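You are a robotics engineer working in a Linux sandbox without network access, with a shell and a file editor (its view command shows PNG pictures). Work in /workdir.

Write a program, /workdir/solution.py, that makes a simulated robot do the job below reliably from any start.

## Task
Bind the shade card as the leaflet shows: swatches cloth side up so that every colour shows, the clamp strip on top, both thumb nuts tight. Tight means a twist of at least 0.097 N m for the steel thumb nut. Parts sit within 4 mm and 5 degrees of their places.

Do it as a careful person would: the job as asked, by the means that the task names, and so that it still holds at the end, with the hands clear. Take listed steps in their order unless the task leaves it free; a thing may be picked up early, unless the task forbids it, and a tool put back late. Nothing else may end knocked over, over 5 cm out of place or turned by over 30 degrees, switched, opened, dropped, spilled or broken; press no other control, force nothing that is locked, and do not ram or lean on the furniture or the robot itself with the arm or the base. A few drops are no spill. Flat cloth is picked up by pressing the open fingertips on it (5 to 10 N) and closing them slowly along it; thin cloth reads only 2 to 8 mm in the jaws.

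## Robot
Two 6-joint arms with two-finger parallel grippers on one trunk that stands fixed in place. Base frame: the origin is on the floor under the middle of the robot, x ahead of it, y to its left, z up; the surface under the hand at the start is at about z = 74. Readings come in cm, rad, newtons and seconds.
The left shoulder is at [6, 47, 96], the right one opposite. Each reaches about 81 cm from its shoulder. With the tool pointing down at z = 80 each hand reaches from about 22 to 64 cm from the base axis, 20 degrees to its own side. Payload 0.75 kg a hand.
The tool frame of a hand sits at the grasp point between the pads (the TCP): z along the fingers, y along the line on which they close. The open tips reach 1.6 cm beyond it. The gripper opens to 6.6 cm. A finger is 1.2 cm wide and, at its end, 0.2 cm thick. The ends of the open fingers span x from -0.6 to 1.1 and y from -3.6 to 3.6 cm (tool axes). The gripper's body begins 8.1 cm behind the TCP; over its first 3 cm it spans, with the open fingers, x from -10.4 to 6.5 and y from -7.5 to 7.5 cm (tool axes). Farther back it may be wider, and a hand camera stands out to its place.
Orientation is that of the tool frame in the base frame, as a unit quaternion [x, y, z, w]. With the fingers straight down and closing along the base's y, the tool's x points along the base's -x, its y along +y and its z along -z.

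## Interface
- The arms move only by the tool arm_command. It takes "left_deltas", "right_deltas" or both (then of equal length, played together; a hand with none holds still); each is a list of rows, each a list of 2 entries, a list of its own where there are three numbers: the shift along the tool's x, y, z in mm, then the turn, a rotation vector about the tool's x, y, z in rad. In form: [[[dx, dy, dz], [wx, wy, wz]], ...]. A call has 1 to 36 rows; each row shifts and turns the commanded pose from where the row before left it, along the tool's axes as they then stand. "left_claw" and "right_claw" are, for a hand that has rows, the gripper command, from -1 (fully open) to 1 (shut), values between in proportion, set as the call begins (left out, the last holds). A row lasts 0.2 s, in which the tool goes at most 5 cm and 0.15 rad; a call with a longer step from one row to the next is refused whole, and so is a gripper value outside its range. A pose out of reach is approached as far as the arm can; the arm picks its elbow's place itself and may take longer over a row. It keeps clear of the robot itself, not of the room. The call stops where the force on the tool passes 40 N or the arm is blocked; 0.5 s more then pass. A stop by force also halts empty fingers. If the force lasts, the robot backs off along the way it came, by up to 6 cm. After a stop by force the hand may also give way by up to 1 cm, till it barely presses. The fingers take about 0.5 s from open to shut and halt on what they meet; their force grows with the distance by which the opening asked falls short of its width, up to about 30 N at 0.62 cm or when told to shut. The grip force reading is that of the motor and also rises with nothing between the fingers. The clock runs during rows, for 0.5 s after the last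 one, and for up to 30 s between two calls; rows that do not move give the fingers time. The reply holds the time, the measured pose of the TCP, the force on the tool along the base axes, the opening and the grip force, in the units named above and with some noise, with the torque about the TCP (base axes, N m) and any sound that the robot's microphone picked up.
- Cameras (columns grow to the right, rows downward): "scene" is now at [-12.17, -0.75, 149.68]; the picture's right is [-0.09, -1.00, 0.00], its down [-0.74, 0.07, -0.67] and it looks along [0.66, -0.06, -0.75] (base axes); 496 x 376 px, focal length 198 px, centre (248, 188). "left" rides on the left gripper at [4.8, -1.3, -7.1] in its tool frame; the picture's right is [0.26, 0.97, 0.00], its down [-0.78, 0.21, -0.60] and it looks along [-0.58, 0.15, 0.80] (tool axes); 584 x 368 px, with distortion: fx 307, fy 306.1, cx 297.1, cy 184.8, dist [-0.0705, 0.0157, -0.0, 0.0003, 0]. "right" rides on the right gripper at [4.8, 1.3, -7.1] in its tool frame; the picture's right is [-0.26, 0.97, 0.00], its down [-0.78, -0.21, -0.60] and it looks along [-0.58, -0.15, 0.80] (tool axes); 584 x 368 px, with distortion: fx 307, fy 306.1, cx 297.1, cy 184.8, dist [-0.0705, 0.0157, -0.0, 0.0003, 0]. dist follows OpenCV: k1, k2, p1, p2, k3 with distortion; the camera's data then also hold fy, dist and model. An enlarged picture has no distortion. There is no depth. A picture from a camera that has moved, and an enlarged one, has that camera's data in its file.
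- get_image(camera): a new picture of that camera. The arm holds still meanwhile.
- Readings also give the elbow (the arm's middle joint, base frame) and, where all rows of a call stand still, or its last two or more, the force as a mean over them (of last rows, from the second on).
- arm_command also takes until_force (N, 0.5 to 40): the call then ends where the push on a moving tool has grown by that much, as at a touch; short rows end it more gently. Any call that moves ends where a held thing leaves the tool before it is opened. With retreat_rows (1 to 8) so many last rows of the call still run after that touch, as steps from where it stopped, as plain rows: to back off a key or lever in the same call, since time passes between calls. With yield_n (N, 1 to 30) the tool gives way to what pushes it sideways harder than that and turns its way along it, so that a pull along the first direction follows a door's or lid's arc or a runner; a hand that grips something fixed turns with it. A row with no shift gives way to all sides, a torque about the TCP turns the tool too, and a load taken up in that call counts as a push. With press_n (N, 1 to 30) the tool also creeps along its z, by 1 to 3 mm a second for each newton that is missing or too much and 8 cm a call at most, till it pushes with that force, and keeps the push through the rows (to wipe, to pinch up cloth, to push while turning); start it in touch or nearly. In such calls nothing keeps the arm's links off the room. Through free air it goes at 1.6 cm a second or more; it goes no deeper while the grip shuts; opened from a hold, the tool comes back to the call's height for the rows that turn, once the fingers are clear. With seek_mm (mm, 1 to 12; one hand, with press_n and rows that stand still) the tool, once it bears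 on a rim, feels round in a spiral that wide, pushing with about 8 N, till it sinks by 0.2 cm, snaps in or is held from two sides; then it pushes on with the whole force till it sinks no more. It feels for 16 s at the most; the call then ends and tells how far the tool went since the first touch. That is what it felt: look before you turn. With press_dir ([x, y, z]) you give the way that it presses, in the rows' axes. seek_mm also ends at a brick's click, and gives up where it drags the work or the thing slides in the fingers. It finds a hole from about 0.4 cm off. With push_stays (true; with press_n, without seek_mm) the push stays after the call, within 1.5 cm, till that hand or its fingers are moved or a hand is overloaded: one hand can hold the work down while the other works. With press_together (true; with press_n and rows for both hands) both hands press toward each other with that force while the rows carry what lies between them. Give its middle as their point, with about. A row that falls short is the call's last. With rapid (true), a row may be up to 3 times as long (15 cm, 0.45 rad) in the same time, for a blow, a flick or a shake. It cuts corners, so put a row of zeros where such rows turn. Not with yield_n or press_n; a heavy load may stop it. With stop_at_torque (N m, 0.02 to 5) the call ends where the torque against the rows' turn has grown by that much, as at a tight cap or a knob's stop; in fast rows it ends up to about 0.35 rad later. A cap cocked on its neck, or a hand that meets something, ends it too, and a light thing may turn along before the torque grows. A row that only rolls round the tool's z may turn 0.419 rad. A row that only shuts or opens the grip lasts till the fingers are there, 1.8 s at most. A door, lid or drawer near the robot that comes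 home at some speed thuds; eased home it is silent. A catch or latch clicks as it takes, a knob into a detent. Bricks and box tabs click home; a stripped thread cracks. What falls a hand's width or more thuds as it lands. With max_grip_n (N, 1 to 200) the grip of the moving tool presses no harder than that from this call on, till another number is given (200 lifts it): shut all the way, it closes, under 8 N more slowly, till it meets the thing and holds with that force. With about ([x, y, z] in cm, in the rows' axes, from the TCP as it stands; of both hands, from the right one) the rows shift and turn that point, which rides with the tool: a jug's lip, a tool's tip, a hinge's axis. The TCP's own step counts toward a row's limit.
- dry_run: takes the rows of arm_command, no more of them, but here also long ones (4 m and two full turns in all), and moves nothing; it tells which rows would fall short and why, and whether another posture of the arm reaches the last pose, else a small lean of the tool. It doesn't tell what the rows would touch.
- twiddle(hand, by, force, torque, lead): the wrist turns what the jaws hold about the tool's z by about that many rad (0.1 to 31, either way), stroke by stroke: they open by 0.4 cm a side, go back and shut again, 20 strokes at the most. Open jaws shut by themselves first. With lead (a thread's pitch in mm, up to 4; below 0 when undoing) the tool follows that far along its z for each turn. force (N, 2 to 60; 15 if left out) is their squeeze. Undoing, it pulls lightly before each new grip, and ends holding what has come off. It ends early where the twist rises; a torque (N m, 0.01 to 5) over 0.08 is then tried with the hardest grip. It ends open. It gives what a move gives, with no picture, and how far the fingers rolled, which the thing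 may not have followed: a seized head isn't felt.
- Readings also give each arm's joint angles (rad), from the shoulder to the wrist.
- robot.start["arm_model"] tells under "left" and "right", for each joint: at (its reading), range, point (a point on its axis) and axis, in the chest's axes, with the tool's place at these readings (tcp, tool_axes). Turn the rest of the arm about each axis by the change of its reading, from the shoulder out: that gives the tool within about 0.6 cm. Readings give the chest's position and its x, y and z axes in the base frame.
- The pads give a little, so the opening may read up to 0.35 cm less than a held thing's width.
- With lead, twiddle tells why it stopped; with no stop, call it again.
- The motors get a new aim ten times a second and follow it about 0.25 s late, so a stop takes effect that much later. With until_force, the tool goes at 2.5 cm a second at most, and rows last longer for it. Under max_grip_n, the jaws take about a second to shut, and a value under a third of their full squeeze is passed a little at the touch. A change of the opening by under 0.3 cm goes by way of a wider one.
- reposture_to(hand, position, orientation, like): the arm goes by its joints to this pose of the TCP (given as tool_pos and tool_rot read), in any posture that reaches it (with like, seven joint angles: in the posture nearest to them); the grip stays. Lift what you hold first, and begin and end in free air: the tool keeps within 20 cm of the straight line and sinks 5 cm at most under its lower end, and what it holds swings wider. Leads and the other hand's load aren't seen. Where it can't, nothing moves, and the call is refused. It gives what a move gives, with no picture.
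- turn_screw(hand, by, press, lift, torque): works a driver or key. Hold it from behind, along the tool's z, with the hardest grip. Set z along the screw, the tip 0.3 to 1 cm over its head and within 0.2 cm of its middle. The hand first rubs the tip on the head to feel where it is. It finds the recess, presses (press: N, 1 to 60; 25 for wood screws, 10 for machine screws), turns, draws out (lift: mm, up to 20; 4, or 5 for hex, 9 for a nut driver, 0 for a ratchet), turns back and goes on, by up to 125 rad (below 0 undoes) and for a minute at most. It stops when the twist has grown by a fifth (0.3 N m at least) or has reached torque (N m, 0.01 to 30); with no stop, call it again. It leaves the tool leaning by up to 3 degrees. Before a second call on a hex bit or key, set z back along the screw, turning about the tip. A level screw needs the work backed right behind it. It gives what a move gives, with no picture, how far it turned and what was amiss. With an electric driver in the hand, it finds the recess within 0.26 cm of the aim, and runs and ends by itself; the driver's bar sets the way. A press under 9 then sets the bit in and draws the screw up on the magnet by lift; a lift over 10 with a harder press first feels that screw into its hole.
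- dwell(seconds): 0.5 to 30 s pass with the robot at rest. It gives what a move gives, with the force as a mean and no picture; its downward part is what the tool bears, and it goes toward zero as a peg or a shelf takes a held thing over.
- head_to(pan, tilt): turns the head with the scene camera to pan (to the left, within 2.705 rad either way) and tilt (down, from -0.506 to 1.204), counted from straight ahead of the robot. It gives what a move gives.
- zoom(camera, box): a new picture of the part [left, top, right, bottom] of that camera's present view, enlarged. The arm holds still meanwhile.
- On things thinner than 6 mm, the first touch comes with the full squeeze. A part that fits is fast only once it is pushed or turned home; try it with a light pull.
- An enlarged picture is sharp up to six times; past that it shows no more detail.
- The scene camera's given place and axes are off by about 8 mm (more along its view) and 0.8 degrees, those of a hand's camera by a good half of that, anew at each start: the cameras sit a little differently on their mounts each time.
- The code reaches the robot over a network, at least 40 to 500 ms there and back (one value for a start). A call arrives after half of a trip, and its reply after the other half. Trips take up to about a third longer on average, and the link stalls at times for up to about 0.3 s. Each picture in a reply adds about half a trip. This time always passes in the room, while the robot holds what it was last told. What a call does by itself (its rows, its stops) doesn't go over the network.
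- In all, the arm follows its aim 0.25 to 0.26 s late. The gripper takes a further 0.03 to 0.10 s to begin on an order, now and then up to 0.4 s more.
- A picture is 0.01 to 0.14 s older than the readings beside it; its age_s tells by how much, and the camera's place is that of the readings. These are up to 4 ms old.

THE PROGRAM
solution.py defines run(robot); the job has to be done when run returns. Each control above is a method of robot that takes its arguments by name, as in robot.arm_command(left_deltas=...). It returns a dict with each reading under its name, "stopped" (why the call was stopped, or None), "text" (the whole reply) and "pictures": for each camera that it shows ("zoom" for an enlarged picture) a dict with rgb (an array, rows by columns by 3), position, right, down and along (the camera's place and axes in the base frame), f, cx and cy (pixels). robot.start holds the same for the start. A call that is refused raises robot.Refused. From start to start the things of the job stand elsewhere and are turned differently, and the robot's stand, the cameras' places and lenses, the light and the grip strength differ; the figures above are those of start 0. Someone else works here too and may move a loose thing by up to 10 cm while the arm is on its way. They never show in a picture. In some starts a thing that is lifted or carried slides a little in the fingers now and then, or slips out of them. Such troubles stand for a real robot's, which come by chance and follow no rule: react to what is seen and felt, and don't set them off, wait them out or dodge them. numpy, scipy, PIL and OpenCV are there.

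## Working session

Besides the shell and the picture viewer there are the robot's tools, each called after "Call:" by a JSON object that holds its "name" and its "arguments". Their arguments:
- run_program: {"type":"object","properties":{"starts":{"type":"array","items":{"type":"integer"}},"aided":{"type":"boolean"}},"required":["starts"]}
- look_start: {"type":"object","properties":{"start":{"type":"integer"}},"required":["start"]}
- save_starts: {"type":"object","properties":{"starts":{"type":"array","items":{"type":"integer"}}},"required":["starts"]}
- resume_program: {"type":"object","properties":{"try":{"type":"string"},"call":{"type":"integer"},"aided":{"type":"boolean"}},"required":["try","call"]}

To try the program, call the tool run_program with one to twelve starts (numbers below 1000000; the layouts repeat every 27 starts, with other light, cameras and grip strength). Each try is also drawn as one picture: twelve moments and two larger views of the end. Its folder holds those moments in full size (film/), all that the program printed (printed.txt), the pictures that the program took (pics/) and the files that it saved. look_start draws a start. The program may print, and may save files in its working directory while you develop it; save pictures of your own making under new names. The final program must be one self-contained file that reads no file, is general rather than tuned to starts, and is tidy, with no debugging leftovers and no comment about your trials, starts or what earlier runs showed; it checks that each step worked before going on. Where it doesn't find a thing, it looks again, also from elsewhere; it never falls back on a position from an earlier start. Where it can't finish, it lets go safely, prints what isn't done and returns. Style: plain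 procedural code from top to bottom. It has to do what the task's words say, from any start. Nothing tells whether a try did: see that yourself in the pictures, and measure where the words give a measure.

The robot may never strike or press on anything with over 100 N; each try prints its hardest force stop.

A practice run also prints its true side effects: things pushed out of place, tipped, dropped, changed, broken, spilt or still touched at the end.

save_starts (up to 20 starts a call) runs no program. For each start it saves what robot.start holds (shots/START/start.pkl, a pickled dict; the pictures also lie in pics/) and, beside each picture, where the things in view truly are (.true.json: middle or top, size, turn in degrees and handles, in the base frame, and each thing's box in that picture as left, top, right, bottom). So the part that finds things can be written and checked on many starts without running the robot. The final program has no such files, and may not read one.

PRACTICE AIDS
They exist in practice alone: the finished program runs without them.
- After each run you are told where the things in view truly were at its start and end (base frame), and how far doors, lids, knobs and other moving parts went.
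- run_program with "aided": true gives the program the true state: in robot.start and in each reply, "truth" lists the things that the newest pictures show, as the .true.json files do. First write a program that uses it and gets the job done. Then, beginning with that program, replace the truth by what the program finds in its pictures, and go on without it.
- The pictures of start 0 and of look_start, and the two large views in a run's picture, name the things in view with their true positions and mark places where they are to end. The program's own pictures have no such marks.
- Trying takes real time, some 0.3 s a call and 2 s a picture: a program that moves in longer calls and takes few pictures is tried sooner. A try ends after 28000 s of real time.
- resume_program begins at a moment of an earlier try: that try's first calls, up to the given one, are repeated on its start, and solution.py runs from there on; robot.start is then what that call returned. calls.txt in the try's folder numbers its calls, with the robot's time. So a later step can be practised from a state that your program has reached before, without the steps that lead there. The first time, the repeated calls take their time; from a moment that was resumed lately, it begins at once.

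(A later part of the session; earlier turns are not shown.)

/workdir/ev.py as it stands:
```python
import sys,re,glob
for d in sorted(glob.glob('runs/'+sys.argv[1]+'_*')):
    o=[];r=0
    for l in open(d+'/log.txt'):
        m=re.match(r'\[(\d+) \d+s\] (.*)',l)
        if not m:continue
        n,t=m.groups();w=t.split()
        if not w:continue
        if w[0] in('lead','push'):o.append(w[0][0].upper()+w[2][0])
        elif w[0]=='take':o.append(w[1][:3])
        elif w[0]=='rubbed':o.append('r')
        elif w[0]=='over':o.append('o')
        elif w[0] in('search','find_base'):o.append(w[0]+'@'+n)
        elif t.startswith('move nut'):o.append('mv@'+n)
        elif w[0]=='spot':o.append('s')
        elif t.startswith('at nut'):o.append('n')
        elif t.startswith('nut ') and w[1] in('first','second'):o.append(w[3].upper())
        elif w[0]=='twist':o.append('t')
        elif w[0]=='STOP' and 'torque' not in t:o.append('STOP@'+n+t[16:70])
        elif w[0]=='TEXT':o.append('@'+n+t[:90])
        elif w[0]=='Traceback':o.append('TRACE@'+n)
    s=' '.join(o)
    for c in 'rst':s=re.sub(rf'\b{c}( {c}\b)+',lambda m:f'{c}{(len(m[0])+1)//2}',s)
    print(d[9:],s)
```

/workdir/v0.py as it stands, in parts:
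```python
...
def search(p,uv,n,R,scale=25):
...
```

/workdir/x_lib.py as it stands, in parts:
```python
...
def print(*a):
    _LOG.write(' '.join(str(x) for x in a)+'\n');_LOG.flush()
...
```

View /workdir/m.png

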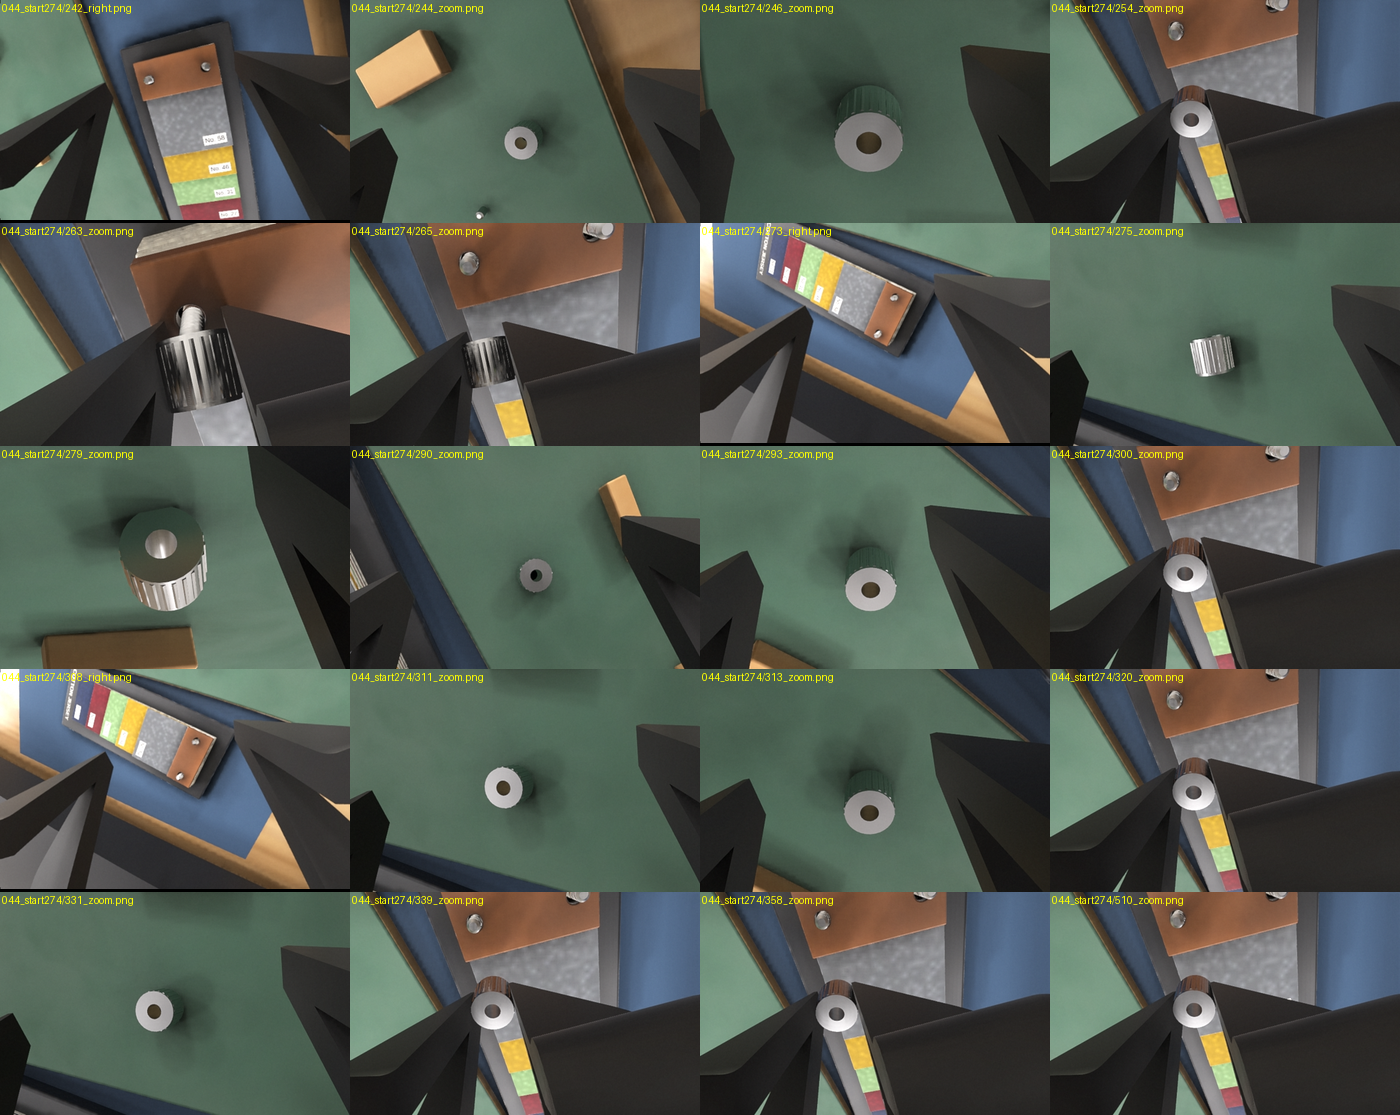

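```bash
cd /workdir; grep -n "^def " src/p3_vision.py src/p4_survey.py src/p5_nutvision.py | cut -c1-140; python - <<'E'
import re
s=open('/workdir/src/p3_vision.py').read()
for n in ('photo','locate_posts'):
    m=re.search(rf'^def {n}\(.*?(?=^def |\Z)',s,re.S|re.M); print(m[0] if m else n+' ?')
E
cat src/p5_nutvision.py
```

```text
src/p3_vision.py:3:def stated_mount(hand):
src/p3_vision.py:9:def camera_pose(camera, stated, error):
src/p3_vision.py:17:def prepare(picture, camera):
src/p3_vision.py:28:def place_camera(picture):
src/p3_vision.py:43:def hide(picture, points):
src/p3_vision.py:49:def project(picture, points):
src/p3_vision.py:58:def pixels(picture, points):
src/p3_vision.py:62:def sample(image, at):
src/p3_vision.py:69:def photo(camera, points=None):
src/p3_vision.py:86:def top_view(pictures, frame, box, scale):
src/p3_vision.py:101:def likeness(view, name):
src/p3_vision.py:107:def whiteness(view):
src/p3_vision.py:113:def best_match(view, layers, headings):
src/p3_vision.py:136:def pattern(view, name):
src/p3_vision.py:153:def line_edge(a, b, out, count, trim=0.08):
src/p3_vision.py:160:def round_edge(middle, radius, out, count):
src/p3_vision.py:166:def edges_of(name):
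src/p3_vision.py:186:def finger_edges(width):
src/p3_vision.py:196:def edge_pixels(picture, T, edges):
src/p3_vision.py:205:def find_steps(picture, at, normal, reach):
src/p3_vision.py:220:def fit_edges(picture, edges, T, spread, reaches, expected=None):
src/p3_vision.py:244:def refine(picture, edges, T, spread, slack):
src/p3_vision.py:253:def match_near(picture, name, near, radius, turn):
src/p3_vision.py:260:def locate(picture, name, near, radius, turn, spread):
src/p3_vision.py:267:def outline_match(picture, T, groups, radius, scale):
src/p3_vision.py:293:def overhang(poses):
src/p3_vision.py:299:def resting_poses(T):
src/p3_vision.py:308:def chroma(picture):
src/p3_vision.py:314:def base_outline(picture, T):
src/p3_vision.py:322:def match_threads(picture, T, radius):
src/p3_vision.py:334:def fit_outline(picture, T, slack):
src/p3_vision.py:338:def locate_base(picture, near, radius, turn):
src/p3_vision.py:358:def locate_tip(picture, top, radius):
src/p3_vision.py:372:def locate_posts(picture, base, radius):
src/p3_vision.py:387:def fit_mount(picture):
src/p3_vision.py:401:def note_sighting(picture, name, height, T, information):
src/p3_vision.py:409:def adjust():
src/p3_vision.py:436:def balance(pictures):
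src/p4_survey.py:3:def begin(robot):
src/p4_survey.py:16:def overview():
src/p4_survey.py:24:def looks(last_seen=None):
src/p4_survey.py:35:def share_shown(picture, name, T):
src/p4_survey.py:39:def landmark(name):
src/p4_survey.py:44:def sight_board(picture, near):
src/p4_survey.py:51:def find_board():
src/p4_survey.py:66:def find_clutter():
src/p4_survey.py:76:def find_roughly(tiles, name):
src/p4_survey.py:81:def find_card(tiles, name):
src/p4_survey.py:92:def lettering(picture, T):
src/p4_survey.py:98:def find_base():
src/p4_survey.py:117:def see_base(hand):
src/p4_survey.py:132:def calibrate(hand):
src/p4_survey.py:165:def rests_of(name):
src/p4_survey.py:172:def survey():
src/p5_nutvision.py:3:def steel_spots(pictures):
src/p5_nutvision.py:24:def face_edges():
src/p5_nutvision.py:30:def barrel_edges():
src/p5_nutvision.py:39:def refine_nut(picture, T, spread, slack):
src/p5_nutvision.py:44:def locate_nut(picture, point, radius):
def photo(camera, points=None):
    """A new picture; with points, one enlarged so far that it just shows them."""
    if points is None:
        return prepare(call("get_image", camera=camera)["pictures"][camera], camera)
    whole = S["whole"][camera]
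    if camera != "scene":
        whole["stated"] = read_angles(camera)
    whole["pose"] = camera_pose(camera, whole["stated"], S["error"][camera])
    at, size = pixels(whole, points), np.array(whole["rgb"].shape[1::-1])
    span = size * np.clip((np.ptp(at, axis=0) / size).max(), 1 / 6, 1)
    first = np.clip((at.min(0) + at.max(0) - span) / 2, 0, size - span)
    box = [int(round(v)) for v in (*first, *(first + span))]
    return prepare(call("zoom", camera=camera, box=box)["pictures"]["zoom"], camera)


# ---------------------------------------------------------------- finding things roughly, by colour


def locate_posts(picture, base, radius):
    """The pose of the base from its posts' tips or their nuts, whose spacing tells how far away they are; or None."""
    scores, tops = zip(*(outline_match(picture, nut_seat(base, side), face_edges(), radius, 60) if side in S["tight"]
                         else locate_tip(picture, post_top(base, side), radius) for side in (-1, 1)))
    eye = picture["pose"][:3, 3]
    a, b = (np.array([*top[:2, 3], base[2, 3] + POST_HEIGHT]) for top in tops)
    middle = eye + ((a + b) / 2 - eye) * 2 * HOLE_Y / norm(b - a)
    found = level(*middle, np.arctan2(a[0] - b[0], b[1] - a[1])) @ shift(z=-POST_HEIGHT)
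    log("tips", np.array(scores), to_vector(inv(base) @ found))  #D
    agrees = abs(found[2, 3] - base[2, 3]) < 0.8 and abs(heading_of(inv(base) @ found)) < 12 * DEG
    return found if agrees and min(scores) > 0.2 else None


# ---------------------------------------------------------------- calibration


# ---------------------------------------------------------------- finding the nuts

def steel_spots(pictures):
    """Places where the pictures show a colourless blob of a nut's size, as (score, point), the likeliest first."""
    spots = []
    ring = cv2.circle(np.zeros((29, 29), np.uint8), (14, 14), 13, 1, 1)
    for picture in pictures:
        view = top_view([picture], shift(z=BOARD_Z + 1), (PLATFORM_X + 5.5, 73, -56, 56), 6)
        rgb = (0.9 * view["rgb"]).clip(8, 255).astype(np.uint8)
        odd = norm(np.log(rgb / cv2.medianBlur(rgb, 31)), axis=2)
        steel = cv2.blur(likeness(view, "steel") * (odd / 0.2).clip(0, 1).astype(np.float32), (6, 6))
        score = (steel - 0.6 * cv2.dilate(steel, ring)) * cv2.erode(view["seen"].astype(np.uint8), np.ones((13, 13)))
        for at in zip(*np.nonzero((score > 0.08) & (score == cv2.dilate(score, np.ones((15, 15)))))):
            point, eye = np.array([view["x"][at], view["y"][at], BOARD_Z + 1]), picture["pose"][:3, 3]
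            on_things = skyline(point, 0.3, NUTS) > BOARD_Z + 0.3 or inside(S["things"]["base"], box_of("base"), point)
            for side in (-1, 1):
                thread = apply(post_top(S["things"]["base"], side), (0, 0, -0.6))
                on_things |= norm(np.cross(thread - eye, point - eye)) < 1.2 * norm(point - eye)
            point += (point - eye) * (ground(point) - BOARD_Z) / (point - eye)[2]
            spots.append((score[at] * (0.2 if on_things else 1), point))
    return sorted(spots, key=lambda spot: -spot[0])


def face_edges():
    """The rim and the bore of a nut's upper face."""
    top = (0, 0, NUT_HEIGHT / 2)
    return [round_edge(top, NUT_FACE, 1, 48), round_edge(top, NUT_BORE, -1, 16)]


def barrel_edges():
    """The ribs of a nut that lies with its x up, and the upper arcs of its two ends."""
    half = NUT_HEIGHT / 2
    ribs = [line_edge((x, y, -half), (x, y, half), (0, 1, 0), 6, 0.15)
            for x, y, *_ in round_edge((0, 0, 0), NUT_R, 1, 36) if x > -0.01]
    ends = [round_edge((0, 0, z), NUT_R, 1, 48) for z in (-half, half)]
    return [np.vstack(ribs)] + [end[end[:, 0] > 0.4] for end in ends]


def refine_nut(picture, T, spread, slack):
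    """The pose of a nut from its upper face, and the share of that face's edges that agree."""
    return refine(picture, np.vstack(face_edges()), T, spread, slack)[:2]


def locate_nut(picture, point, radius):
    """The pose of a nut that stands or lies within radius of a point, or None."""
    floor = skyline(point, -0.5, NUTS)
    floor = floor if floor < CLUTTER_Z else TABLE_Z
    standing = shift(*point[:2], floor + NUT_HEIGHT / 2)
    score, T = outline_match(picture, standing, face_edges(), radius, 24)
    T, agreement = refine_nut(picture, T, [1, 1, 1, 0.01, 0.01, 0.001], 0.12)
    log("nut standing", score, agreement, T)  #D
    if (score > 0.4 and agreement > 0.6) or (score > 0.2 and agreement > 0.85):
        return T

    def lying(place, heading):
        return level(*place[:2], floor + NUT_R, heading) @ pose(rot_y(-np.pi / 2), (0, 0, 0))

    headings = np.arange(0, 180, 15) * DEG
    for reach in (radius, 0.6):
        matches = [(*outline_match(picture, lying(point, h), barrel_edges(), reach, 24), h) for h in headings]
        score, T, heading = max(matches, key=lambda match: match[0])
        point, headings = T[:3, 3], heading + np.arange(-12, 13, 4) * DEG
        floor = min(floor, skyline(point, -0.1, NUTS))
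    log("nut lying", score, T[:3, 3], heading / DEG)  #D
    return T if score > 0.18 + 0.1 * radius else None
```

```bash
cd /workdir; for s in 277 293; do d=runs/044_start$s; ls $d/pics | grep png | tail -n +17| tr '\n' ' ' | sed 's/\.png//g; s/_zoom/z/g; s/_right/r/g; s/_left/l/g; s/_scene/S/g'; echo; done; cat dev.py | head -80
```

```text
040z 041z 042z 043z 044z 047l 059l 069l 073r 075r 082r 083z 097z 098r 109r 113l 115l 123l 124z 135z 136l 139l 141l 148l 149z 161z 162l 165r 168r 175r 176z 183z 184r 189l 191l 199l 200z 216z 217l 220r 223r 229r 230z 242z 243r 245z 249z 261z 263z 270z 282z 285z 293z 300z 308z 316z 323z 331z 338z 353z 355z 364z 367z 379z 381z 392z 394z 402z 413z 416z 425z 432z 440z 447z 454z 463z 470z 477z 489z 
040z 041z 042z 043z 045z 048l 060l 068l 072r 075r 083r 084z 093z 094r 099l 101l 108l 110z 138z 139l 141l 143l 150l 151z 176z 177l 180r 183r 191r 192z 201z 202r 207l 209l 214l 215z 237z 238l 242r 244r 250r 251z 263z 264r 266z 269z 283z 285z 292z 305z 308z 318z 326z 333z 342z 351z 359z 365z 380z 383z 397z 399z 405z 415z 418z 427z 435z 442z 452z 459z 467z 475z 486z 

# ---- development only
import pickle, time, os, traceback
np.set_printoptions(precision=2, suppress=True, linewidth=200)
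_LOG = open('log.txt', 'w'); _D = {'n': 0, 'truth': {}, 'calls': [], 'nuts': []}
def _f(x):
    if isinstance(x, (float, np.floating)): return f'{x:.2f}'
    if isinstance(x, np.ndarray) and x.shape == (4, 4): return f'{x[:3,3]} h{heading_of(x)/DEG:.1f} t{tilt_of(x)/DEG:.1f}'
    if isinstance(x, np.ndarray) and x.shape == (6,): return str(x * [1, 1, 1, 57.3, 57.3, 57.3])
    return str(x)
def log(*a):
    _LOG.write(f"[{_D['n']} {S['reading']['time']:.0f}s] " + ' '.join(_f(x) for x in a) + '\n'); _LOG.flush()
def _state(): return {k: v for k, v in S.items() if k != 'robot'}
def mark(tag):
    pickle.dump((_state(), _D['truth'], _D['nuts']), open(f'state_{tag}.pkl', 'wb')); log('MARK', tag)
def restore(robot, f):
    st, _D['truth'], _D['nuts'] = pickle.load(open(f, 'rb')); S.update(st); S['robot'] = robot
_call = call
def call(control, **a):
    _D['n'] += 1
    r = _call(control, **a)
    if r.get('stopped'): log('STOP', control, r['stopped'])
    if control == 'twiddle' or 'seek_mm' in a or 'sound' in r.get('text', ''): log('TEXT', [l for l in r['text'].split('\n') if not l.startswith(('left_', 'right_', 'chest', 'head', 'time'))])
    nuts = []
    for t in r.get('truth') or []:
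        n = t['name'].split()
        _D['truth'][n[0] if n[-1] == 'swatch' else n[-1]] = t
        if n[-1] == 'nut': nuts.append(t)
    if nuts: _D['nuts'] = nuts
    e = {k: v for k, v in r.items() if k != 'pictures'}
    if control in ('zoom', 'get_image'): e['S'] = pickle.dumps({k: S.get(k) for k in ('error', 'mount', 'balance', 'things', 'stack', 'reading', 'held')})
    _D['calls'].append((control, a, e, {k: v.copy() for k, v in S['command'].items()}))
    return r
def truth(name):
    t = _D['truth'][name]; h = (t['yaw'] + 90) * DEG
    if name == 'board': return level(*t['centre'][:2], BOARD_Z, h)
    b = box_of(name)
    return level(*t['centre'][:2], t['foot_top_z'][0] + THICK[name], h) @ shift(-(b[0] + b[1]) / 2)
def check(name, T):
    log(name, T, *(('err', to_vector(inv(truth(name)) @ T)) if name in _D['truth'] else ()))
def rep(hand, tag=''):
    r = S['reading']; log(tag, tool(hand)[:3, 3], 'cmd-', (S['command'][hand][:3, 3] - r[hand + '_tool_pos']), 'F', r[hand + '_force'], 'w', r[hand + '_grip_width'], r[hand + '_gripper_force'])
_run = globals().get('run')
def run(robot):
    t = time.time()
    try: (globals().get('main') or _run)(robot)
    except Exception: log(traceback.format_exc())
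    finally:
        pickle.dump(_D['calls'], open('log.pkl', 'wb')); log('real', time.time() - t, 'cpu', time.process_time())
def resume(robot, tag):
    import glob
    r = robot.start if 'time' in robot.start else robot.dwell(seconds=0.5)
    def far(f):
        q = pickle.load(open(f, 'rb'))[0]['reading']
        return abs(q['time'] - r['time']) * 0.01 + sum(norm(np.subtract(q[k], r[k])) for k in ('left_tool_pos', 'right_tool_pos', 'chest position'))
    f = min(sorted(glob.glob(f'/workdir/runs/*/state_{tag}.pkl'))[::-1][:30], key=far); restore(robot, f); S['reading'] = r; log('resumed', f)
    return int(f.split('start')[1].split('/')[0].split('_')[0])
def tb(tag='', box=(20, 70, -25, 25)):
    photo('scene', corners(box, BOARD_Z)); t = _D['truth']['base']; log(tag, 'BASE', t['centre'], t['yaw'] + 90, t['tilt'])
```

```bash
cd /workdir; python build.py; d=runs/044_start277/pics; e=runs/044_start293/pics; python mont.py m.png 4 0.6 $d/245_zoom.png $d/249_zoom.png $d/261_zoom.png $d/263_zoom.png $d/353_zoom.png $d/355_zoom.png $d/364_zoom.png $d/367_zoom.png $d/379_zoom.png $d/381_zoom.png $d/392_zoom.png $d/394_zoom.png $d/477_zoom.png $d/489_zoom.png $e/475_zoom.png $e/486_zoom.png; sed -n '/^def outline_match/,/^def overhang/p;/^def locate_tip/,/^def locate_posts/p' src/p3_vision.py
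```

```text
def outline_match(picture, T, groups, radius, scale):
    """Slide a steel shape level, to where the picture shows all groups of its edges. Returns score and pose."""
    frame, eye = shift(*apply(T, groups[0][:, :3]).mean(0)), picture["pose"][:3, 3]
    view = top_view([picture], frame, square(radius + 1), scale)
    soft = cv2.GaussianBlur(np.log(view["rgb"] + 12), (0, 0), 0.8)
    slope = cv2.Sobel(soft, -1, 1, 0, scale=1 / 8) + 1j * cv2.Sobel(soft, -1, 0, 1, scale=1 / 8)
    field = (slope ** 2).sum(2) / ((abs(slope) ** 2).sum(2) + 0.04 ** 2)
    field *= cv2.erode(view["seen"].astype(np.uint8), np.ones((9, 9)))
    scores, size = [], int(1.5 * scale)
    for edges in groups:
        rays = [apply(T, edges[:, :3] + k * edges[:, 3:6]) - eye for k in (0, 0.01)]
        at, on = ((eye + ray * (frame[2, 3] - eye[2]) / ray[:, 2:] - frame[:3, 3]) @ (1, 1j, 0) * scale for ray in rays)
        kernel = np.zeros((2 * size + 1, 2 * size + 1), complex)
        np.add.at(kernel, tuple((part + size + 0.5).astype(int).clip(0, 2 * size) for part in (at.imag, at.real)),
                  -np.exp(2j * np.angle(on - at)) / len(at))
        scores.append(sum(cv2.filter2D(part(field).astype(np.float32), -1, part(kernel).astype(np.float32),
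                                       borderType=cv2.BORDER_CONSTANT) for part in (np.real, np.imag)))
    score = (np.min(scores, axis=0) + np.mean(scores, axis=0)) / 2
    score *= (cv2.blur(likeness(view, "steel"), (24, 24)) / 0.3).clip(0.3, 1)
    score *= np.maximum(abs(view["x"]), abs(view["y"])) <= radius
    at = np.unravel_index(score.argmax(), score.shape)
    return score[at], shift(view["x"][at], view["y"][at]) @ T


# ---------------------------------------------------------------- finding the base

def overhang(poses):
def locate_tip(picture, top, radius):
    """Slide the top of a post level, to where its flat tip, its chamfer and its flanks show. Returns score and pose."""
    eye = apply(inv(top), picture["pose"][:3, 3])
    aside = POST_R * np.array([-eye[1], eye[0], 0]) / norm(eye[:2])
    flanks = [line_edge(s * aside - (0, 0, CHAMFER), s * aside - (0, 0, 0.8), s * aside, 8) for s in (-1, 1)]
    rim = round_edge((0, 0, -CHAMFER), POST_R, 1, 48)
    far_rim = rim[rim[:, :2] @ eye[:2] < 0]
    if "strip" in S["stack"]:  # against the strip, the outline shows by its colour alone, whatever the steel mirrors
        even = dict(picture, soft=128 * (picture["soft"] + 10) / (picture["soft"].mean(2, keepdims=True) + 10))
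        return outline_match(even, top, [far_rim, np.vstack(flanks)], radius, 60)
    flat = round_edge((0, 0, 0), POST_R - CHAMFER, 1, 40)
    return outline_match(picture, top, [np.vstack([flat] + flanks), far_rim], radius, 60)


def locate_posts(picture, base, radius):
```

View /workdir/m.png

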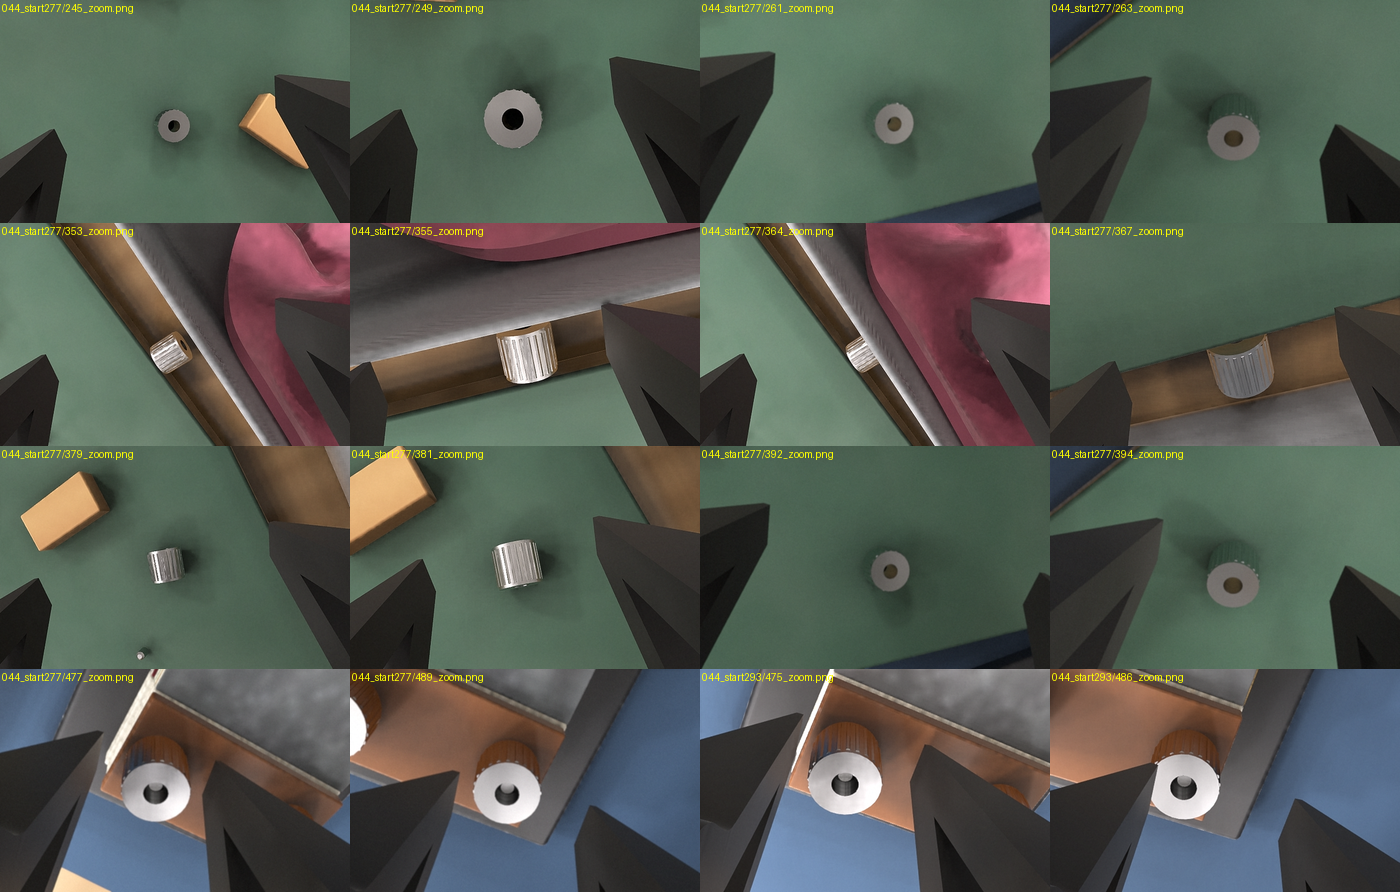

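Call:
{"name": "run_program", "arguments": {"starts": [274,277], "aided": true}}

```text
start 274: the program ran to its end; ended at 1135 s after 498 calls; force stops 0; side effects: none; picture: runs/045_start274/film.png
truly, at the start (base frame, cm): shade card base middle [40.6, 3.5, 77.3], turned 78.0 degrees; blue swatch middle [51.0, -19.3, 76.6], turned -91.0 degrees; red swatch middle [51.9, 20.2, 76.6], turned -91.0 degrees; green swatch middle [50.4, 40.3, 76.6], turned -91.0 degrees; yellow swatch middle [48.3, -8.7, 76.6], turned -91.0 degrees; grey swatch middle [48.2, 30.3, 76.6], turned -91.0 degrees; clamp strip middle [54.8, -30.4, 76.6], turned -91.0 degrees; steel thumb nut middle [57.5, -1.2, 75.9], turned -85.0 degrees; swatch board middle [51.6, 5.7, 75.2], turned -91.0 degrees
truly, at the end (base frame, cm): shade card base middle [30.1, -1.5, 76.1], turned 175.0 degrees; blue swatch middle [30.2, -1.7, 75.4], turned 175.0 degrees; red swatch middle [30.1, -3.1, 75.7], turned 175.0 degrees; green swatch middle [29.9, -4.5, 76.0], turned 175.0 degrees; yellow swatch middle [29.8, -5.9, 76.3], turned 175.0 degrees; grey swatch middle [29.6, -7.3, 76.6], turned 175.0 degrees; clamp strip middle [29.4, -9.8, 77.0], turned 175.0 degrees; steel thumb nut middle [27.4, -9.7, 78.0], turned 96.0 degrees; steel thumb nut middle [31.4, -10.0, 78.0], turned 56.0 degrees; pink face towel middle [44.4, -52.6, 76.3], its own corners [[52.6, -52.9, 75.7], [50.3, -60.5, 74.7], [46.9, -62.7, 75.8], [36.8, -45.1, 81.9]], 38% lying open; towel basket middle [54.5, -53.6, 77.0], turned -90.0 degrees; green face towel middle [63.2, -53.9, 76.9], its own corners [[57.7, -46.1, 75.7], [62.2, -53.4, 74.7], [71.9, -62.7, 79.5], [63.5, -44.5, 76.9]], 29%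 lying open
The shade card is bound and both nuts are tight.

start 277: the program ran to its end; ended at 1171 s after 395 calls; force stops 0; side effects: none; picture: runs/045_start277/film.png
truly, at the start (base frame, cm): shade card base middle [43.8, 2.2, 77.3], turned 73.0 degrees; blue swatch middle [53.3, -21.7, 76.6], turned -88.0 degrees; red swatch middle [52.1, 17.8, 76.6], turned -88.0 degrees; green swatch middle [49.5, 37.8, 76.6], turned -88.0 degrees; yellow swatch middle [50.0, -11.2, 76.6], turned -88.0 degrees; grey swatch middle [47.8, 27.7, 76.6], turned -88.0 degrees; clamp strip middle [57.6, -32.5, 76.6], turned -88.0 degrees; steel thumb nut middle [49.8, -41.6, 74.7], turned -1.0 degrees; steel thumb nut middle [54.6, -27.5, 75.9], turned 19.0 degrees; swatch board middle [52.5, 3.3, 75.2], turned -88.0 degrees; pink face towel middle [44.4, -52.6, 76.3], its own corners [[52.6, -52.9, 75.7], [50.3, -60.5, 74.7], [46.8, -62.8, 75.8], [36.8, -45.2, 81.9]], 38% lying open; towel basket middle [54.5, -53.6, 77.0], turned -90.0 degrees; green face towel middle [63.2, -53.9, 76.9], its own corners [[57.7, -46.2, 75.7], [62.2, -53.4, 74.7], [71.9, -62.7, 79.5], [63.5, -44.5, 76.9]], 29% lying open
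truly, at the end (base frame, cm): shade card base middle [30.2, 5.5, 76.1], turned -8.0 degrees; blue swatch middle [29.7, 3.9, 75.4], turned -2.0 degrees; red swatch middle [52.0, 17.9, 76.6], turned -89.0 degrees; green swatch middle [49.5, 37.8, 76.6], turned -88.0 degrees; yellow swatch middle [50.0, -11.3, 76.6], turned -88.0 degrees; grey swatch middle [47.8, 27.7, 76.6], turned -88.0 degrees; clamp strip middle [57.6, -32.5, 76.6], turned -88.0 degrees; pink face towel middle [44.4, -52.6, 76.3], its own corners [[52.6, -52.9, 75.7], [50.3, -60.5, 74.7], [46.8, -62.8, 75.8], [36.8, -45.2, 81.9]], 38% lying open; towel basket middle [54.5, -53.6, 77.0], turned -90.0 degrees; green face towel middle [63.2, -53.9, 76.9], its own corners [[57.7, -46.2, 75.7], [62.2, -53.4, 74.7], [71.9, -62.7, 79.5], [63.5, -44.5, 76.9]], 29% lying open
Stopped: the red card does not go onto the posts. Not done: red, green, yellow, grey, strip, first nut, second nut.
```

```bash
cd /workdir; cp final_044.py solution.py; python ev.py 045; tail -1 runs/045_start274/log.txt runs/045_start277/log.txt 2>/dev/null; for s in 274 277; do tail -n1 runs/045_start$s/log.txt; done; grep -n "tips" runs/045_start274/log.txt | cut -c1-140; echo; grep -n -E "tips|take|rubbed|over|STOP|laid|seat" runs/045_start277/log.txt | cut -c1-150 | head -60
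```

```text
start274 find_base@33 Lr Lr Pr blu o red o r2 gre o yel o gre o str o mv@208 n n o r n o r n o n o SEATED t4 n o SEATED t9 SEATED t5
start277 find_base@33 Ll Pl blu o Pr find_base@91 Pr Lr red red red red red red Lr red red red red red red red red TRACE@394
[498 1135s] real 2512.77 cpu 23.30
[395 1171s] real 1640.66 cpu 45.97
74:[77 188s] tips [0.81 0.85] [ 0.01  0.03 -0.04  0.   -0.01 -0.02]
78:[87 206s] tips [0.66 0.69] [ 0.02 -0.03  0.04  0.    0.    0.02]
86:[101 241s] tips [0.78 0.87] [-0.09 -0.12 -0.08  0.    0.   -0.04]
92:[114 275s] tips [0.58 0.71] [-0.05 -0.21  0.05  0.    0.   -0.45]
100:[128 309s] tips [0.76 0.9 ] [ 0.02  0.02 -0.    0.    0.    0.24]
104:[135 322s] tips [0.54 0.69] [ 0.01  0.   -0.    0.    0.    0.24]
112:[150 354s] tips [0.79 0.78] [0.06 0.13 0.08 0.   0.   0.04]
116:[159 370s] tips [0.62 0.78] [ 0.03 -0.03  0.06  0.    0.   -0.45]
124:[172 402s] tips [0.73 0.85] [-0.12 -0.09 -0.09  0.    0.    0.43]
128:[182 420s] tips [0.68 0.77] [ 0.04 -0.03  0.01  0.    0.   -0.48]
136:[195 448s] tips [0.71 0.74] [0.05 0.15 0.13 0.   0.   0.07]
140:[205 465s] tips [0.61 0.84] [ 0.02 -0.03  0.    0.    0.   -0.  ]
151:[231 525s] tips [0.23 0.36] [-0.08  0.14 -0.57  0.    0.    0.69]
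157:[241 546s] tips [0.24 0.37] [ 0.09 -0.01 -0.06  0.    0.   -1.  ]
162:[258 584s] tips [0.23 0.34] [-0.01 -0.    0.    0.    0.   -0.24]
168:[268 606s] tips [0.3  0.37] [ 0.23 -0.15  0.73  0.    0.   -0.63]
177:[287 648s] tips [0.24 0.42] [ 0.02  0.14 -0.63 -0.   -0.04 -0.14]
182:[296 662s] tips [0.28 0.16] [-0.1   0.15  2.59  0.    0.    0.89]
191:[314 702s] tips [0.23 0.41] [-0.14  0.1  -0.23  0.01 -0.01 -0.57]
213:[397 913s] tips [0.46 0.95] [0.1  0.02 0.12 0.   0.   0.28]

63:[53 142s] take blue 0.00 right [ 60.95 -21.42  77.41] h2.3 t152.0
68:[68 179s] tips [0.57 0.74] [ 0.23  0.12  0.74 -0.   -0.01  1.67]
69:[73 187s] over [-0.17 -0.03  3.63  0.3   0.53 -0.02]
72:[79 198s] tips [0.52 0.59] [ 0.22  0.1  -2.39  0.    0.    0.18]
74:[80 198s] laid [ 0.22  0.11 -0.03 -2.46  0.55  0.31]
99:[107 269s] take red 0.00 left [58.06 18.11 77.41] h2.4 t152.0
104:[119 302s] tips [0.34 0.34] [-1.54  0.53  3.85  0.01 -0.01 -0.32]
109:[126 331s] take red 0.00 left [58.06 18.11 77.41] h2.4 t152.0
114:[140 366s] tips [0.36 0.34] [-1.61  0.43  3.82  0.01 -0.02 -0.04]
119:[147 396s] take red 0.00 left [58.06 18.11 77.41] h2.4 t152.0
124:[162 432s] tips [0.5  0.32] [-0.79 -0.36 -1.15  0.01 -0.01  0.06]
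129:[169 462s] take red 0.00 left [58.06 18.11 77.41] h2.4 t152.0
134:[182 495s] tips [0.44 0.33] [-1.48  0.65  2.29  0.01 -0.01  2.17]
139:[189 525s] take red 0.00 left [58.06 18.11 77.41] h2.4 t152.0
144:[203 559s] tips [0.45 0.34] [-1.35  0.61  2.04  0.01 -0.02  3.05]
149:[210 589s] take red 0.00 left [58.06 18.11 77.41] h2.4 t152.0
154:[223 622s] tips [0.46 0.35] [-1.4   0.72  2.13  0.01 -0.01  2.9 ]
166:[238 670s] take red 0.00 left [58.06 18.11 77.41] h2.4 t152.0
171:[250 702s] tips [0.53 0.38] [-0.89 -0.31 -1.16  0.01 -0.    0.34]
176:[257 732s] take red 0.00 left [58.06 18.11 77.41] h2.4 t152.0
181:[272 769s] tips [0.52 0.34] [-0.87 -0.43 -1.35  0.01 -0.02 -1.12]
186:[279 798s] take red 0.00 left [58.06 18.11 77.41] h2.4 t152.0
191:[291 831s] tips [0.55 0.36] [-0.73 -0.42 -1.39  0.01 -0.02 -0.91]
197:[298 861s] take red 0.00 left [58.06 18.11 77.41] h2.4 t152.0
202:[310 893s] tips [0.62 0.41] [-1.37  0.42  1.42  0.01 -0.02  0.71]
207:[317 923s] take red 0.00 left [58.06 18.11 77.41] h2.4 t152.0
212:[329 955s] tips [0.63 0.4 ] [-1.43  0.44  1.47  0.01 -0.01  0.72]
218:[336 984s] take red 0.00 left [58.06 18.11 77.41] h2.4 t152.0
223:[348 1017s] tips [0.61 0.43] [-1.32  0.42  1.47  0.01 -0.02  0.72]
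228:[355 1046s] take red 0.00 left [58.06 18.11 77.41] h2.4 t152.0
233:[368 1080s] tips [0.55 0.41] [-1.39  0.44  1.28  0.01 -0.01  0.62]
238:[375 1109s] take red 0.00 left [58.06 18.11 77.41] h2.4 t152.0
243:[390 1146s] tips [0.6  0.43] [-1.38  0.52  1.37  0.01 -0.02  0.68]
```

```bash
cd /workdir; cat src/p7_cards.py; sed -n '/^def find_base/,/^def calibrate/p' src/p4_survey.py; d=runs/045_start277; ls $d/pics | grep png | tail -n +17| tr '\n' ' ' | sed 's/\.png//g; s/_zoom/z/g; s/_right/r/g; s/_left/l/g; s/_scene/S/g'
```

```text
# ---------------------------------------------------------------- laying the cards on

def tip_depth():
    """How far the fingertips may reach below the next card, if they are to take it down past the threads."""
    return min(0.5, SHANK - 0.5 - stack_height())


def choose_card_grasp(name, card):
    """The option (cost, hand, tool pose, grasp) with which a card can be both taken and laid on, or None."""
    deep, options = tip_depth(), []
    for lean in np.array([28, 22, 15, 8, 0, 36, -10]) * DEG:
        for depth, turn in ((deep, 0), (0, 0), (deep, np.pi), (0, np.pi)):
            grasp = level(0, 0, 0, turn) @ card_grasp(name, lean, depth)
            for hand in HANDS:
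                room = laying_room(hand, S["things"]["base"], grasp)
                cost = abs(lean - LEAN) + (depth == 0) * (1 + 2 * abs(lean)) + 0.1 * turn + max(0.12 - room, 0)
                if room > 0:
                    options.append((cost + 0.3 * (hand != nearest_hand(card[:3, 3])), hand, card @ grasp, grasp))
    return choose(options, OPEN, [name])


def choose_makeshift_grasp(name, card):
    """An option that takes a card anywhere along its edges, only to put it down in a better place; or None."""
    options = []
    for along in np.arange(0, LENGTH[name] - 2, 2):
        for lean in np.array([0, 12, -12, 24, -24, 34, -34, -44]) * DEG:
            for depth, turn in ((0.4, 0), (0, 0), (0.4, np.pi), (0, np.pi)):
                grasp = level(-along, 0, 0, turn) @ card_grasp(name, lean, depth)
                options += [(3 + abs(lean - 0.2) - depth + 0.05 * along, hand, card @ grasp, grasp) for hand in HANDS]
    return choose(options, OPEN, [name])


def card_points(name, T):
    return apply(T, np.vstack([corners(box_of(name)), corners(box_of(name), -THICK[name])]))


def search_card(name):
    """Find a card that is not where it was."""
    others = [other for key, other in S["things"].items() if key in ORDER]
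    for pictures in looks():
        score, T = find_roughly(pictures, name)
        log("search", name, score, T)  #D
        if score > 0.4 and all(norm((T - other)[:2, 3]) > 1 for other in others):
            ray = middle_of(name, T) - pictures[0]["pose"][:3, 3]
            floor = np.percentile(skyline(apply(T, edges_of(name)[:, :3] * 0.8), 0.7).clip(max=REST_Z), 88)
            S["things"][name] = shift(*ray * (floor + THICK[name] - T[2, 3]) / ray[2]) @ T
            return
    give_up(f"the {name} card is not in sight")


def see_card(hand, name, radius):
    """Bring a card's pose up to date from the hand camera. Returns how far off it was; far, if it does not show."""
    near, picture, fits = S["things"].pop(name), photo(hand), []
    for height in (0, -1.2, 1.2, -2.4):
        T, agreement, _ = locate(picture, name, shift(z=height) @ near, radius, 5 * radius * DEG,
                                 [1, 1, 0.5, 0.05, 0.05, 0.2])
        for _ in range(3 * (agreement < 0.9)):
            T, agreement, _ = refine(picture, edges_of(name), T, [1, 1, 1, 0.2, 0.2, 0.2], 0.7)
        fits.append((agreement, T))
        if agreement > 0.85:
            break
    agreement, T = max(fits, key=lambda fit: fit[0])
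    log("see_card", name, agreement, len(fits), to_vector(inv(near) @ T))  #D
    if agreement < 0.6 or match_near(picture, name, T, 0.5, 0)[0] < 0.25:
        return np.inf
    S["things"][name] = T
    return norm(apply(T, corners(square(3))) - apply(near, corners(square(3))), axis=1).max()


def take_card(name):
    """Take a card by its edges. Returns the hand, the card's pose in it and whether it can be laid on so; or None."""
    if name not in S["things"]:
        search_card(name)
    options = [chooser(name, S["things"][name]) for chooser in (choose_card_grasp, choose_makeshift_grasp)]
    option = min(filter(None, options), key=lambda option: option[0], default=None)
    if option is None:
        del S["things"][name]
        return None
    _, hand, T, grasp = option
    log("take", name, *option[:3])  #D
    use(hand)
    if travel(hand, backed_off(T, 7), width=OPEN) or see_card(hand, name, 3) > 2:
        return None
    glide(hand, backed_off(S["things"][name] @ grasp, 2))
    if see_card(hand, name, 1) > 1:
        return None
    T = S["things"][name] @ grasp
    settle(hand, backed_off(T, 1.5), within=0.15, tries=2)
    settle(hand, T, within=0.12, tries=3)
    log("at grasp", to_vector(inv(T) @ tool(hand)))  #D
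    held = inv(tool(hand)) @ S["things"][name]
    if norm((tool(hand) - T)[:3, 3]) < 0.7 and holds_card(grip(hand, 0, 22)):
        del S["things"][name]
        return hand, shift(y=-held[1, 3]) @ held, option is options[0]
    S["missed"].append(T)
    let_go(hand)
    return None


def holds_card(width):
    return abs(width - 2 * CARD_HALF + 0.1) < 0.35


def let_go(hand, width=OPEN):
    grip(hand, width)
    glide(hand, shift(z=4) @ tool(hand))


def sight_posts(hand, name, held):
    """The pose of a card in the hand and that of the base; None for what does not show."""
    base = S["things"]["base"]
    wide, close = photo(hand), photo(hand, apply(base, corners((-4.5, 1.8, -3.3, 3.3), POST_HEIGHT)))
    card, agreement, _ = locate(wide, name, wide["tool"] @ held, 1.5, 0, [0.5, 0.1, 0.3, 0.03, 0.1, 0.02])
    card = refine(close, edges_of(name), card, [0.2, 0.1, 0.1, 0.003, 0.003, 0.01], 0.12)[0]
    log("in hand", agreement, to_vector(inv(wide["tool"] @ held) @ card))  #D
    return inv(wide["tool"]) @ card if agreement > 0.5 else None, locate_posts(close, base, 1.3)


def rub(hand, T):
    """Rub the tool to and fro across T, each time another way, so that what it presses on a rim slides into place."""
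    path = []
    for phase in np.linspace(0, 8 * np.pi, 33)[1:]:
        aside = 0.3 * np.sin(phase) * rot_z(phase / 8)[0]
        path.append(pose(rot_z(DEG * np.sin(0.625 * phase)) @ T[:3, :3], T[:3, 3] + aside))
    follow(hand, path)


def work_down(hand, T, slack, tries):
    """Lower the tool lightly to within slack of T. Where it sticks, it is rubbed, then lifted and aimed afresh."""
    aim = np.zeros(3)
    for _ in range(tries):
        glide(hand, shift(*aim) @ T, step=0.15)
        log("down", _, to_vector(inv(S["things"]["base"]) @ tool(hand) @ inv(T) @ S["things"]["base"]), slack)  #D
        miss = (tool(hand) - T)[:3, 3]
        aim = (0.7 * aim - 0.6 * miss * (1, 1, 0)).clip(-0.3, 0.3)
        if miss[2] > slack:
            rub(hand, shift(*aim) @ T)
            log("rubbed", _, to_vector(inv(S["things"]["base"]) @ tool(hand) @ inv(T) @ S["things"]["base"]), slack)  #D
            miss = (tool(hand) - T)[:3, 3]
        if miss[2] <= slack:
            return True
        aim -= 0.4 * miss * (1, 1, 0)
        settle(hand, shift(*aim / 2) @ shift(z=miss[2] + 0.2) @ T, within=0.06, tries=2)
    return False


def middle_of_play(hand, T):
    """The level shift from T to the middle of the play that the posts leave the held card, felt to four sides."""
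    ends = []
    for aside in corners(square(0.25))[[0, 2, 1, 3]]:
        glide(hand, shift(*aside) @ T, step=0.15)
        ends.append((tool(hand) - T)[:2, 3])
    log("play", *(np.array(ends) @ S["things"]["base"][:2, :2]))  #D
    middle = shift(*np.mean(ends, axis=0))
    settle(hand, middle @ T, within=0.06, tries=2)
    return middle


def thread_card(hand, name, held):
    """Take the held card down the posts. Returns whether it got there, and its pose in the hand."""
    def holding_at(x, z):
        return S["things"]["base"] @ shift(x, 0, z + THICK[name]) @ inv(held)

    viewpoint = -2.6, POST_HEIGHT + 0.8  # from here the posts show beyond the card's head
    slack = 0.58
    travel(hand, holding_at(*viewpoint), load=card_points(name, held))
    for _ in range(5):
        if not holds_card(opening(hand)):
            break
        seen, base = sight_posts(hand, name, held)
        if seen is None or base is None:
            S["base seen by"] = None
            break
        held, S["things"]["base"], S["base seen by"] = seen, base, hand
        if joint_room(hand, [holding_at(0, z) for z in (POST_HEIGHT + 1, 1)])[-1] < 0:
            break
        if norm(to_vector(inv(tool(hand)) @ holding_at(*viewpoint)) * (1, 1, 1, 10, 10, 10)) < 1.2:
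            glide(hand, holding_at(0, POST_HEIGHT + 0.8), holding_at(0, POST_HEIGHT + 0.3), step=0.6)
            settle(hand, holding_at(0, POST_HEIGHT + 0.25), within=0.06)
            log("over", to_vector(inv(base) @ tool(hand) @ held))  #D
            on_threads, on_shanks = holding_at(0, POST_HEIGHT - 0.7), holding_at(0, SHANK - 0.8)
            if work_down(hand, on_threads, 0.35, 2):
                if (work_down(hand, on_shanks, slack, 1)
                        or work_down(hand, middle_of_play(hand, on_threads) @ on_shanks, slack, 2)):
                    glide(hand, holding_at(0, stack_height() + tip_depth()), step=0.2)
                    return True, held
                slack += 0.12  # a card that rubbing gets no lower may be down already, or drop when it is let go
            glide(hand, holding_at(0, POST_HEIGHT + 0.8), step=0.4)
        glide(hand, holding_at(*viewpoint), step=0.6)
    return False, held


def card_places(name):
    """Poses in which a card can be put down: on its rest, or on a bare level place."""
    places = [landmark(name)] if name in S["landmarks"] else []
    for x, y, heading in np.mgrid[28:53:4, -32:33:4, 0:360:30].reshape(3, -1).T:
        height = ground(np.array([x, y, 0])) + THICK[name]
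        T = level(x, y, height, heading * DEG) @ shift(LENGTH[name] / 2 - CARD_HEAD)
        outline = apply(T, edges_of(name)[::2, :3])
        bare = all(abs(skyline(outline, margin) + THICK[name] - height).max() < 0.1 for margin in (2, -1))
        places += [T] * bool(bare and outline[:, 0].min() > PLATFORM_X + 6)
    return places


def put_card_down(hand, name, held):
    """Put the held card down where it can be taken well."""
    def onward(T):
        option = choose_card_grasp(name, T @ held)
        return max(option[0] - 1.7, 0) if option else 5

    option = choose([(0.02 * norm((T - tool(hand))[:3, 3]) + (T[2, 3] < REST_Z), hand, shift(z=0.3) @ T @ inv(held), T)
                     for T in card_places(name)], OPEN, [name], onward)
    if option is None:
        give_up(f"there is no place to put the {name} card down")
    log("put down", name, *option)  #D
    travel(hand, option[2], load=card_points(name, held))
    S["things"][name] = option[3]


def lies_on_stack(hand, name):
    """Whether the card that was just let go shows right down on the stack, with the posts in its holes."""
    base, on_top = S["things"]["base"], shift(z=stack_height() + THICK[name])
    posts = locate_posts(photo(hand, apply(base, corners((-2, 2, -3.5, 3.5), POST_HEIGHT))), base, 1)
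    S["things"][name] = base @ on_top
    if see_card(hand, name, 1) == np.inf:
        return False
    if posts is not None:
        base = S["things"]["base"] = shift(z=base[2, 3] - posts[2, 3]) @ posts
    miss = to_vector(inv(base @ on_top) @ S["things"][name])
    log("laid", miss)  #D
    caught = SHANK - stack_height()  # this much too high lies a card that is caught where the threads end
    return norm(miss[:2]) < 0.4 and -0.5 < miss[2] < min(0.5, caught - 0.05) and norm(miss[3:]) < 4 * DEG


def bind_card(name):
    for _ in range(14):
        bring_base_near()
        hand, held, ready = take_card(name) or (None, None, False)
        if hand:
            threaded, held = thread_card(hand, name, held) if ready else (False, held)
            if not threaded and holds_card(opening(hand)):
                put_card_down(hand, name, held)
            let_go(hand)
            if threaded and lies_on_stack(hand, name):
                S["stack"].append(name)
                del S["things"][name]
                return
    give_up(f"the {name} card does not go onto the posts")


def find_base():
    """Find the base anywhere on the table."""
    for pictures in looks():
        score, near = find_roughly(pictures, "base")
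        if score > 0.4:
            break
    else:
        give_up("the base is not in sight")
    picture = photo(pictures[0]["camera"], apply(near, corners(grown(box_of("base"), 4))))
    near[2, 3] = ground(middle_of("base", near)) + THICK["base"] / 2
    view = top_view([picture], near, grown(box_of("base"), 5), 4)
    T = best_match(view, pattern(view, "base"), np.arange(-8, 9, 2) * DEG)[1] @ shift(z=THICK["base"] / 2)
    turned = T @ level(BASE_HEAD + BASE_TAIL, 0, 0, np.pi)
    S["things"]["base"] = max((T, turned), key=lambda T: lettering(picture, T))
    S["base seen by"] = None
    log("find_base", score, lettering(picture, T), lettering(picture, turned))  #D
    check("base", S["things"]["base"])  #D


def see_base(hand):
    """Find the base exactly, from straight above. Returns its pose."""
    for needed in (0.35, 0.35, 0.15):
        near = S["things"]["base"]
        hover(hand, apply(near, (-1, 0, 0)), 12)
        T, agreement = locate_base(photo(hand), near, 5, 24 * DEG)
        log("see_base", hand, agreement)  #D
        check("base", T)  #D
        if agreement > needed:
            S["things"]["base"], S["base seen by"] = T, hand
            return T
        find_base()
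    give_up("the hand camera does not show the base")


def calibrate(hand):
040z 041z 042z 043z 044z 047l 059l 069l 073r 075r 086r 087z 100z 101r 108r 112z 113z 114z 116r 123r 133r 136l 138l 146l 147z 155r 159l 161l 170l 171z 179r 183l 185l 195l 196z 204r 207l 209l 217l 218z 226r 229l 232l 240l 241z 249r 253l 255l 262l 263z 271r 280r 283l 285l 292l 293z 300r 304l 306l 315l 316z 324r 327l 329l 336l 337z 344r 347l 349l 356l 357z 365r 368l 370l 376l 377z 385r 388l 390l 396l 397z 405r 408l 410l 417l 418z 426r 429l 431l 440l 441z 
```

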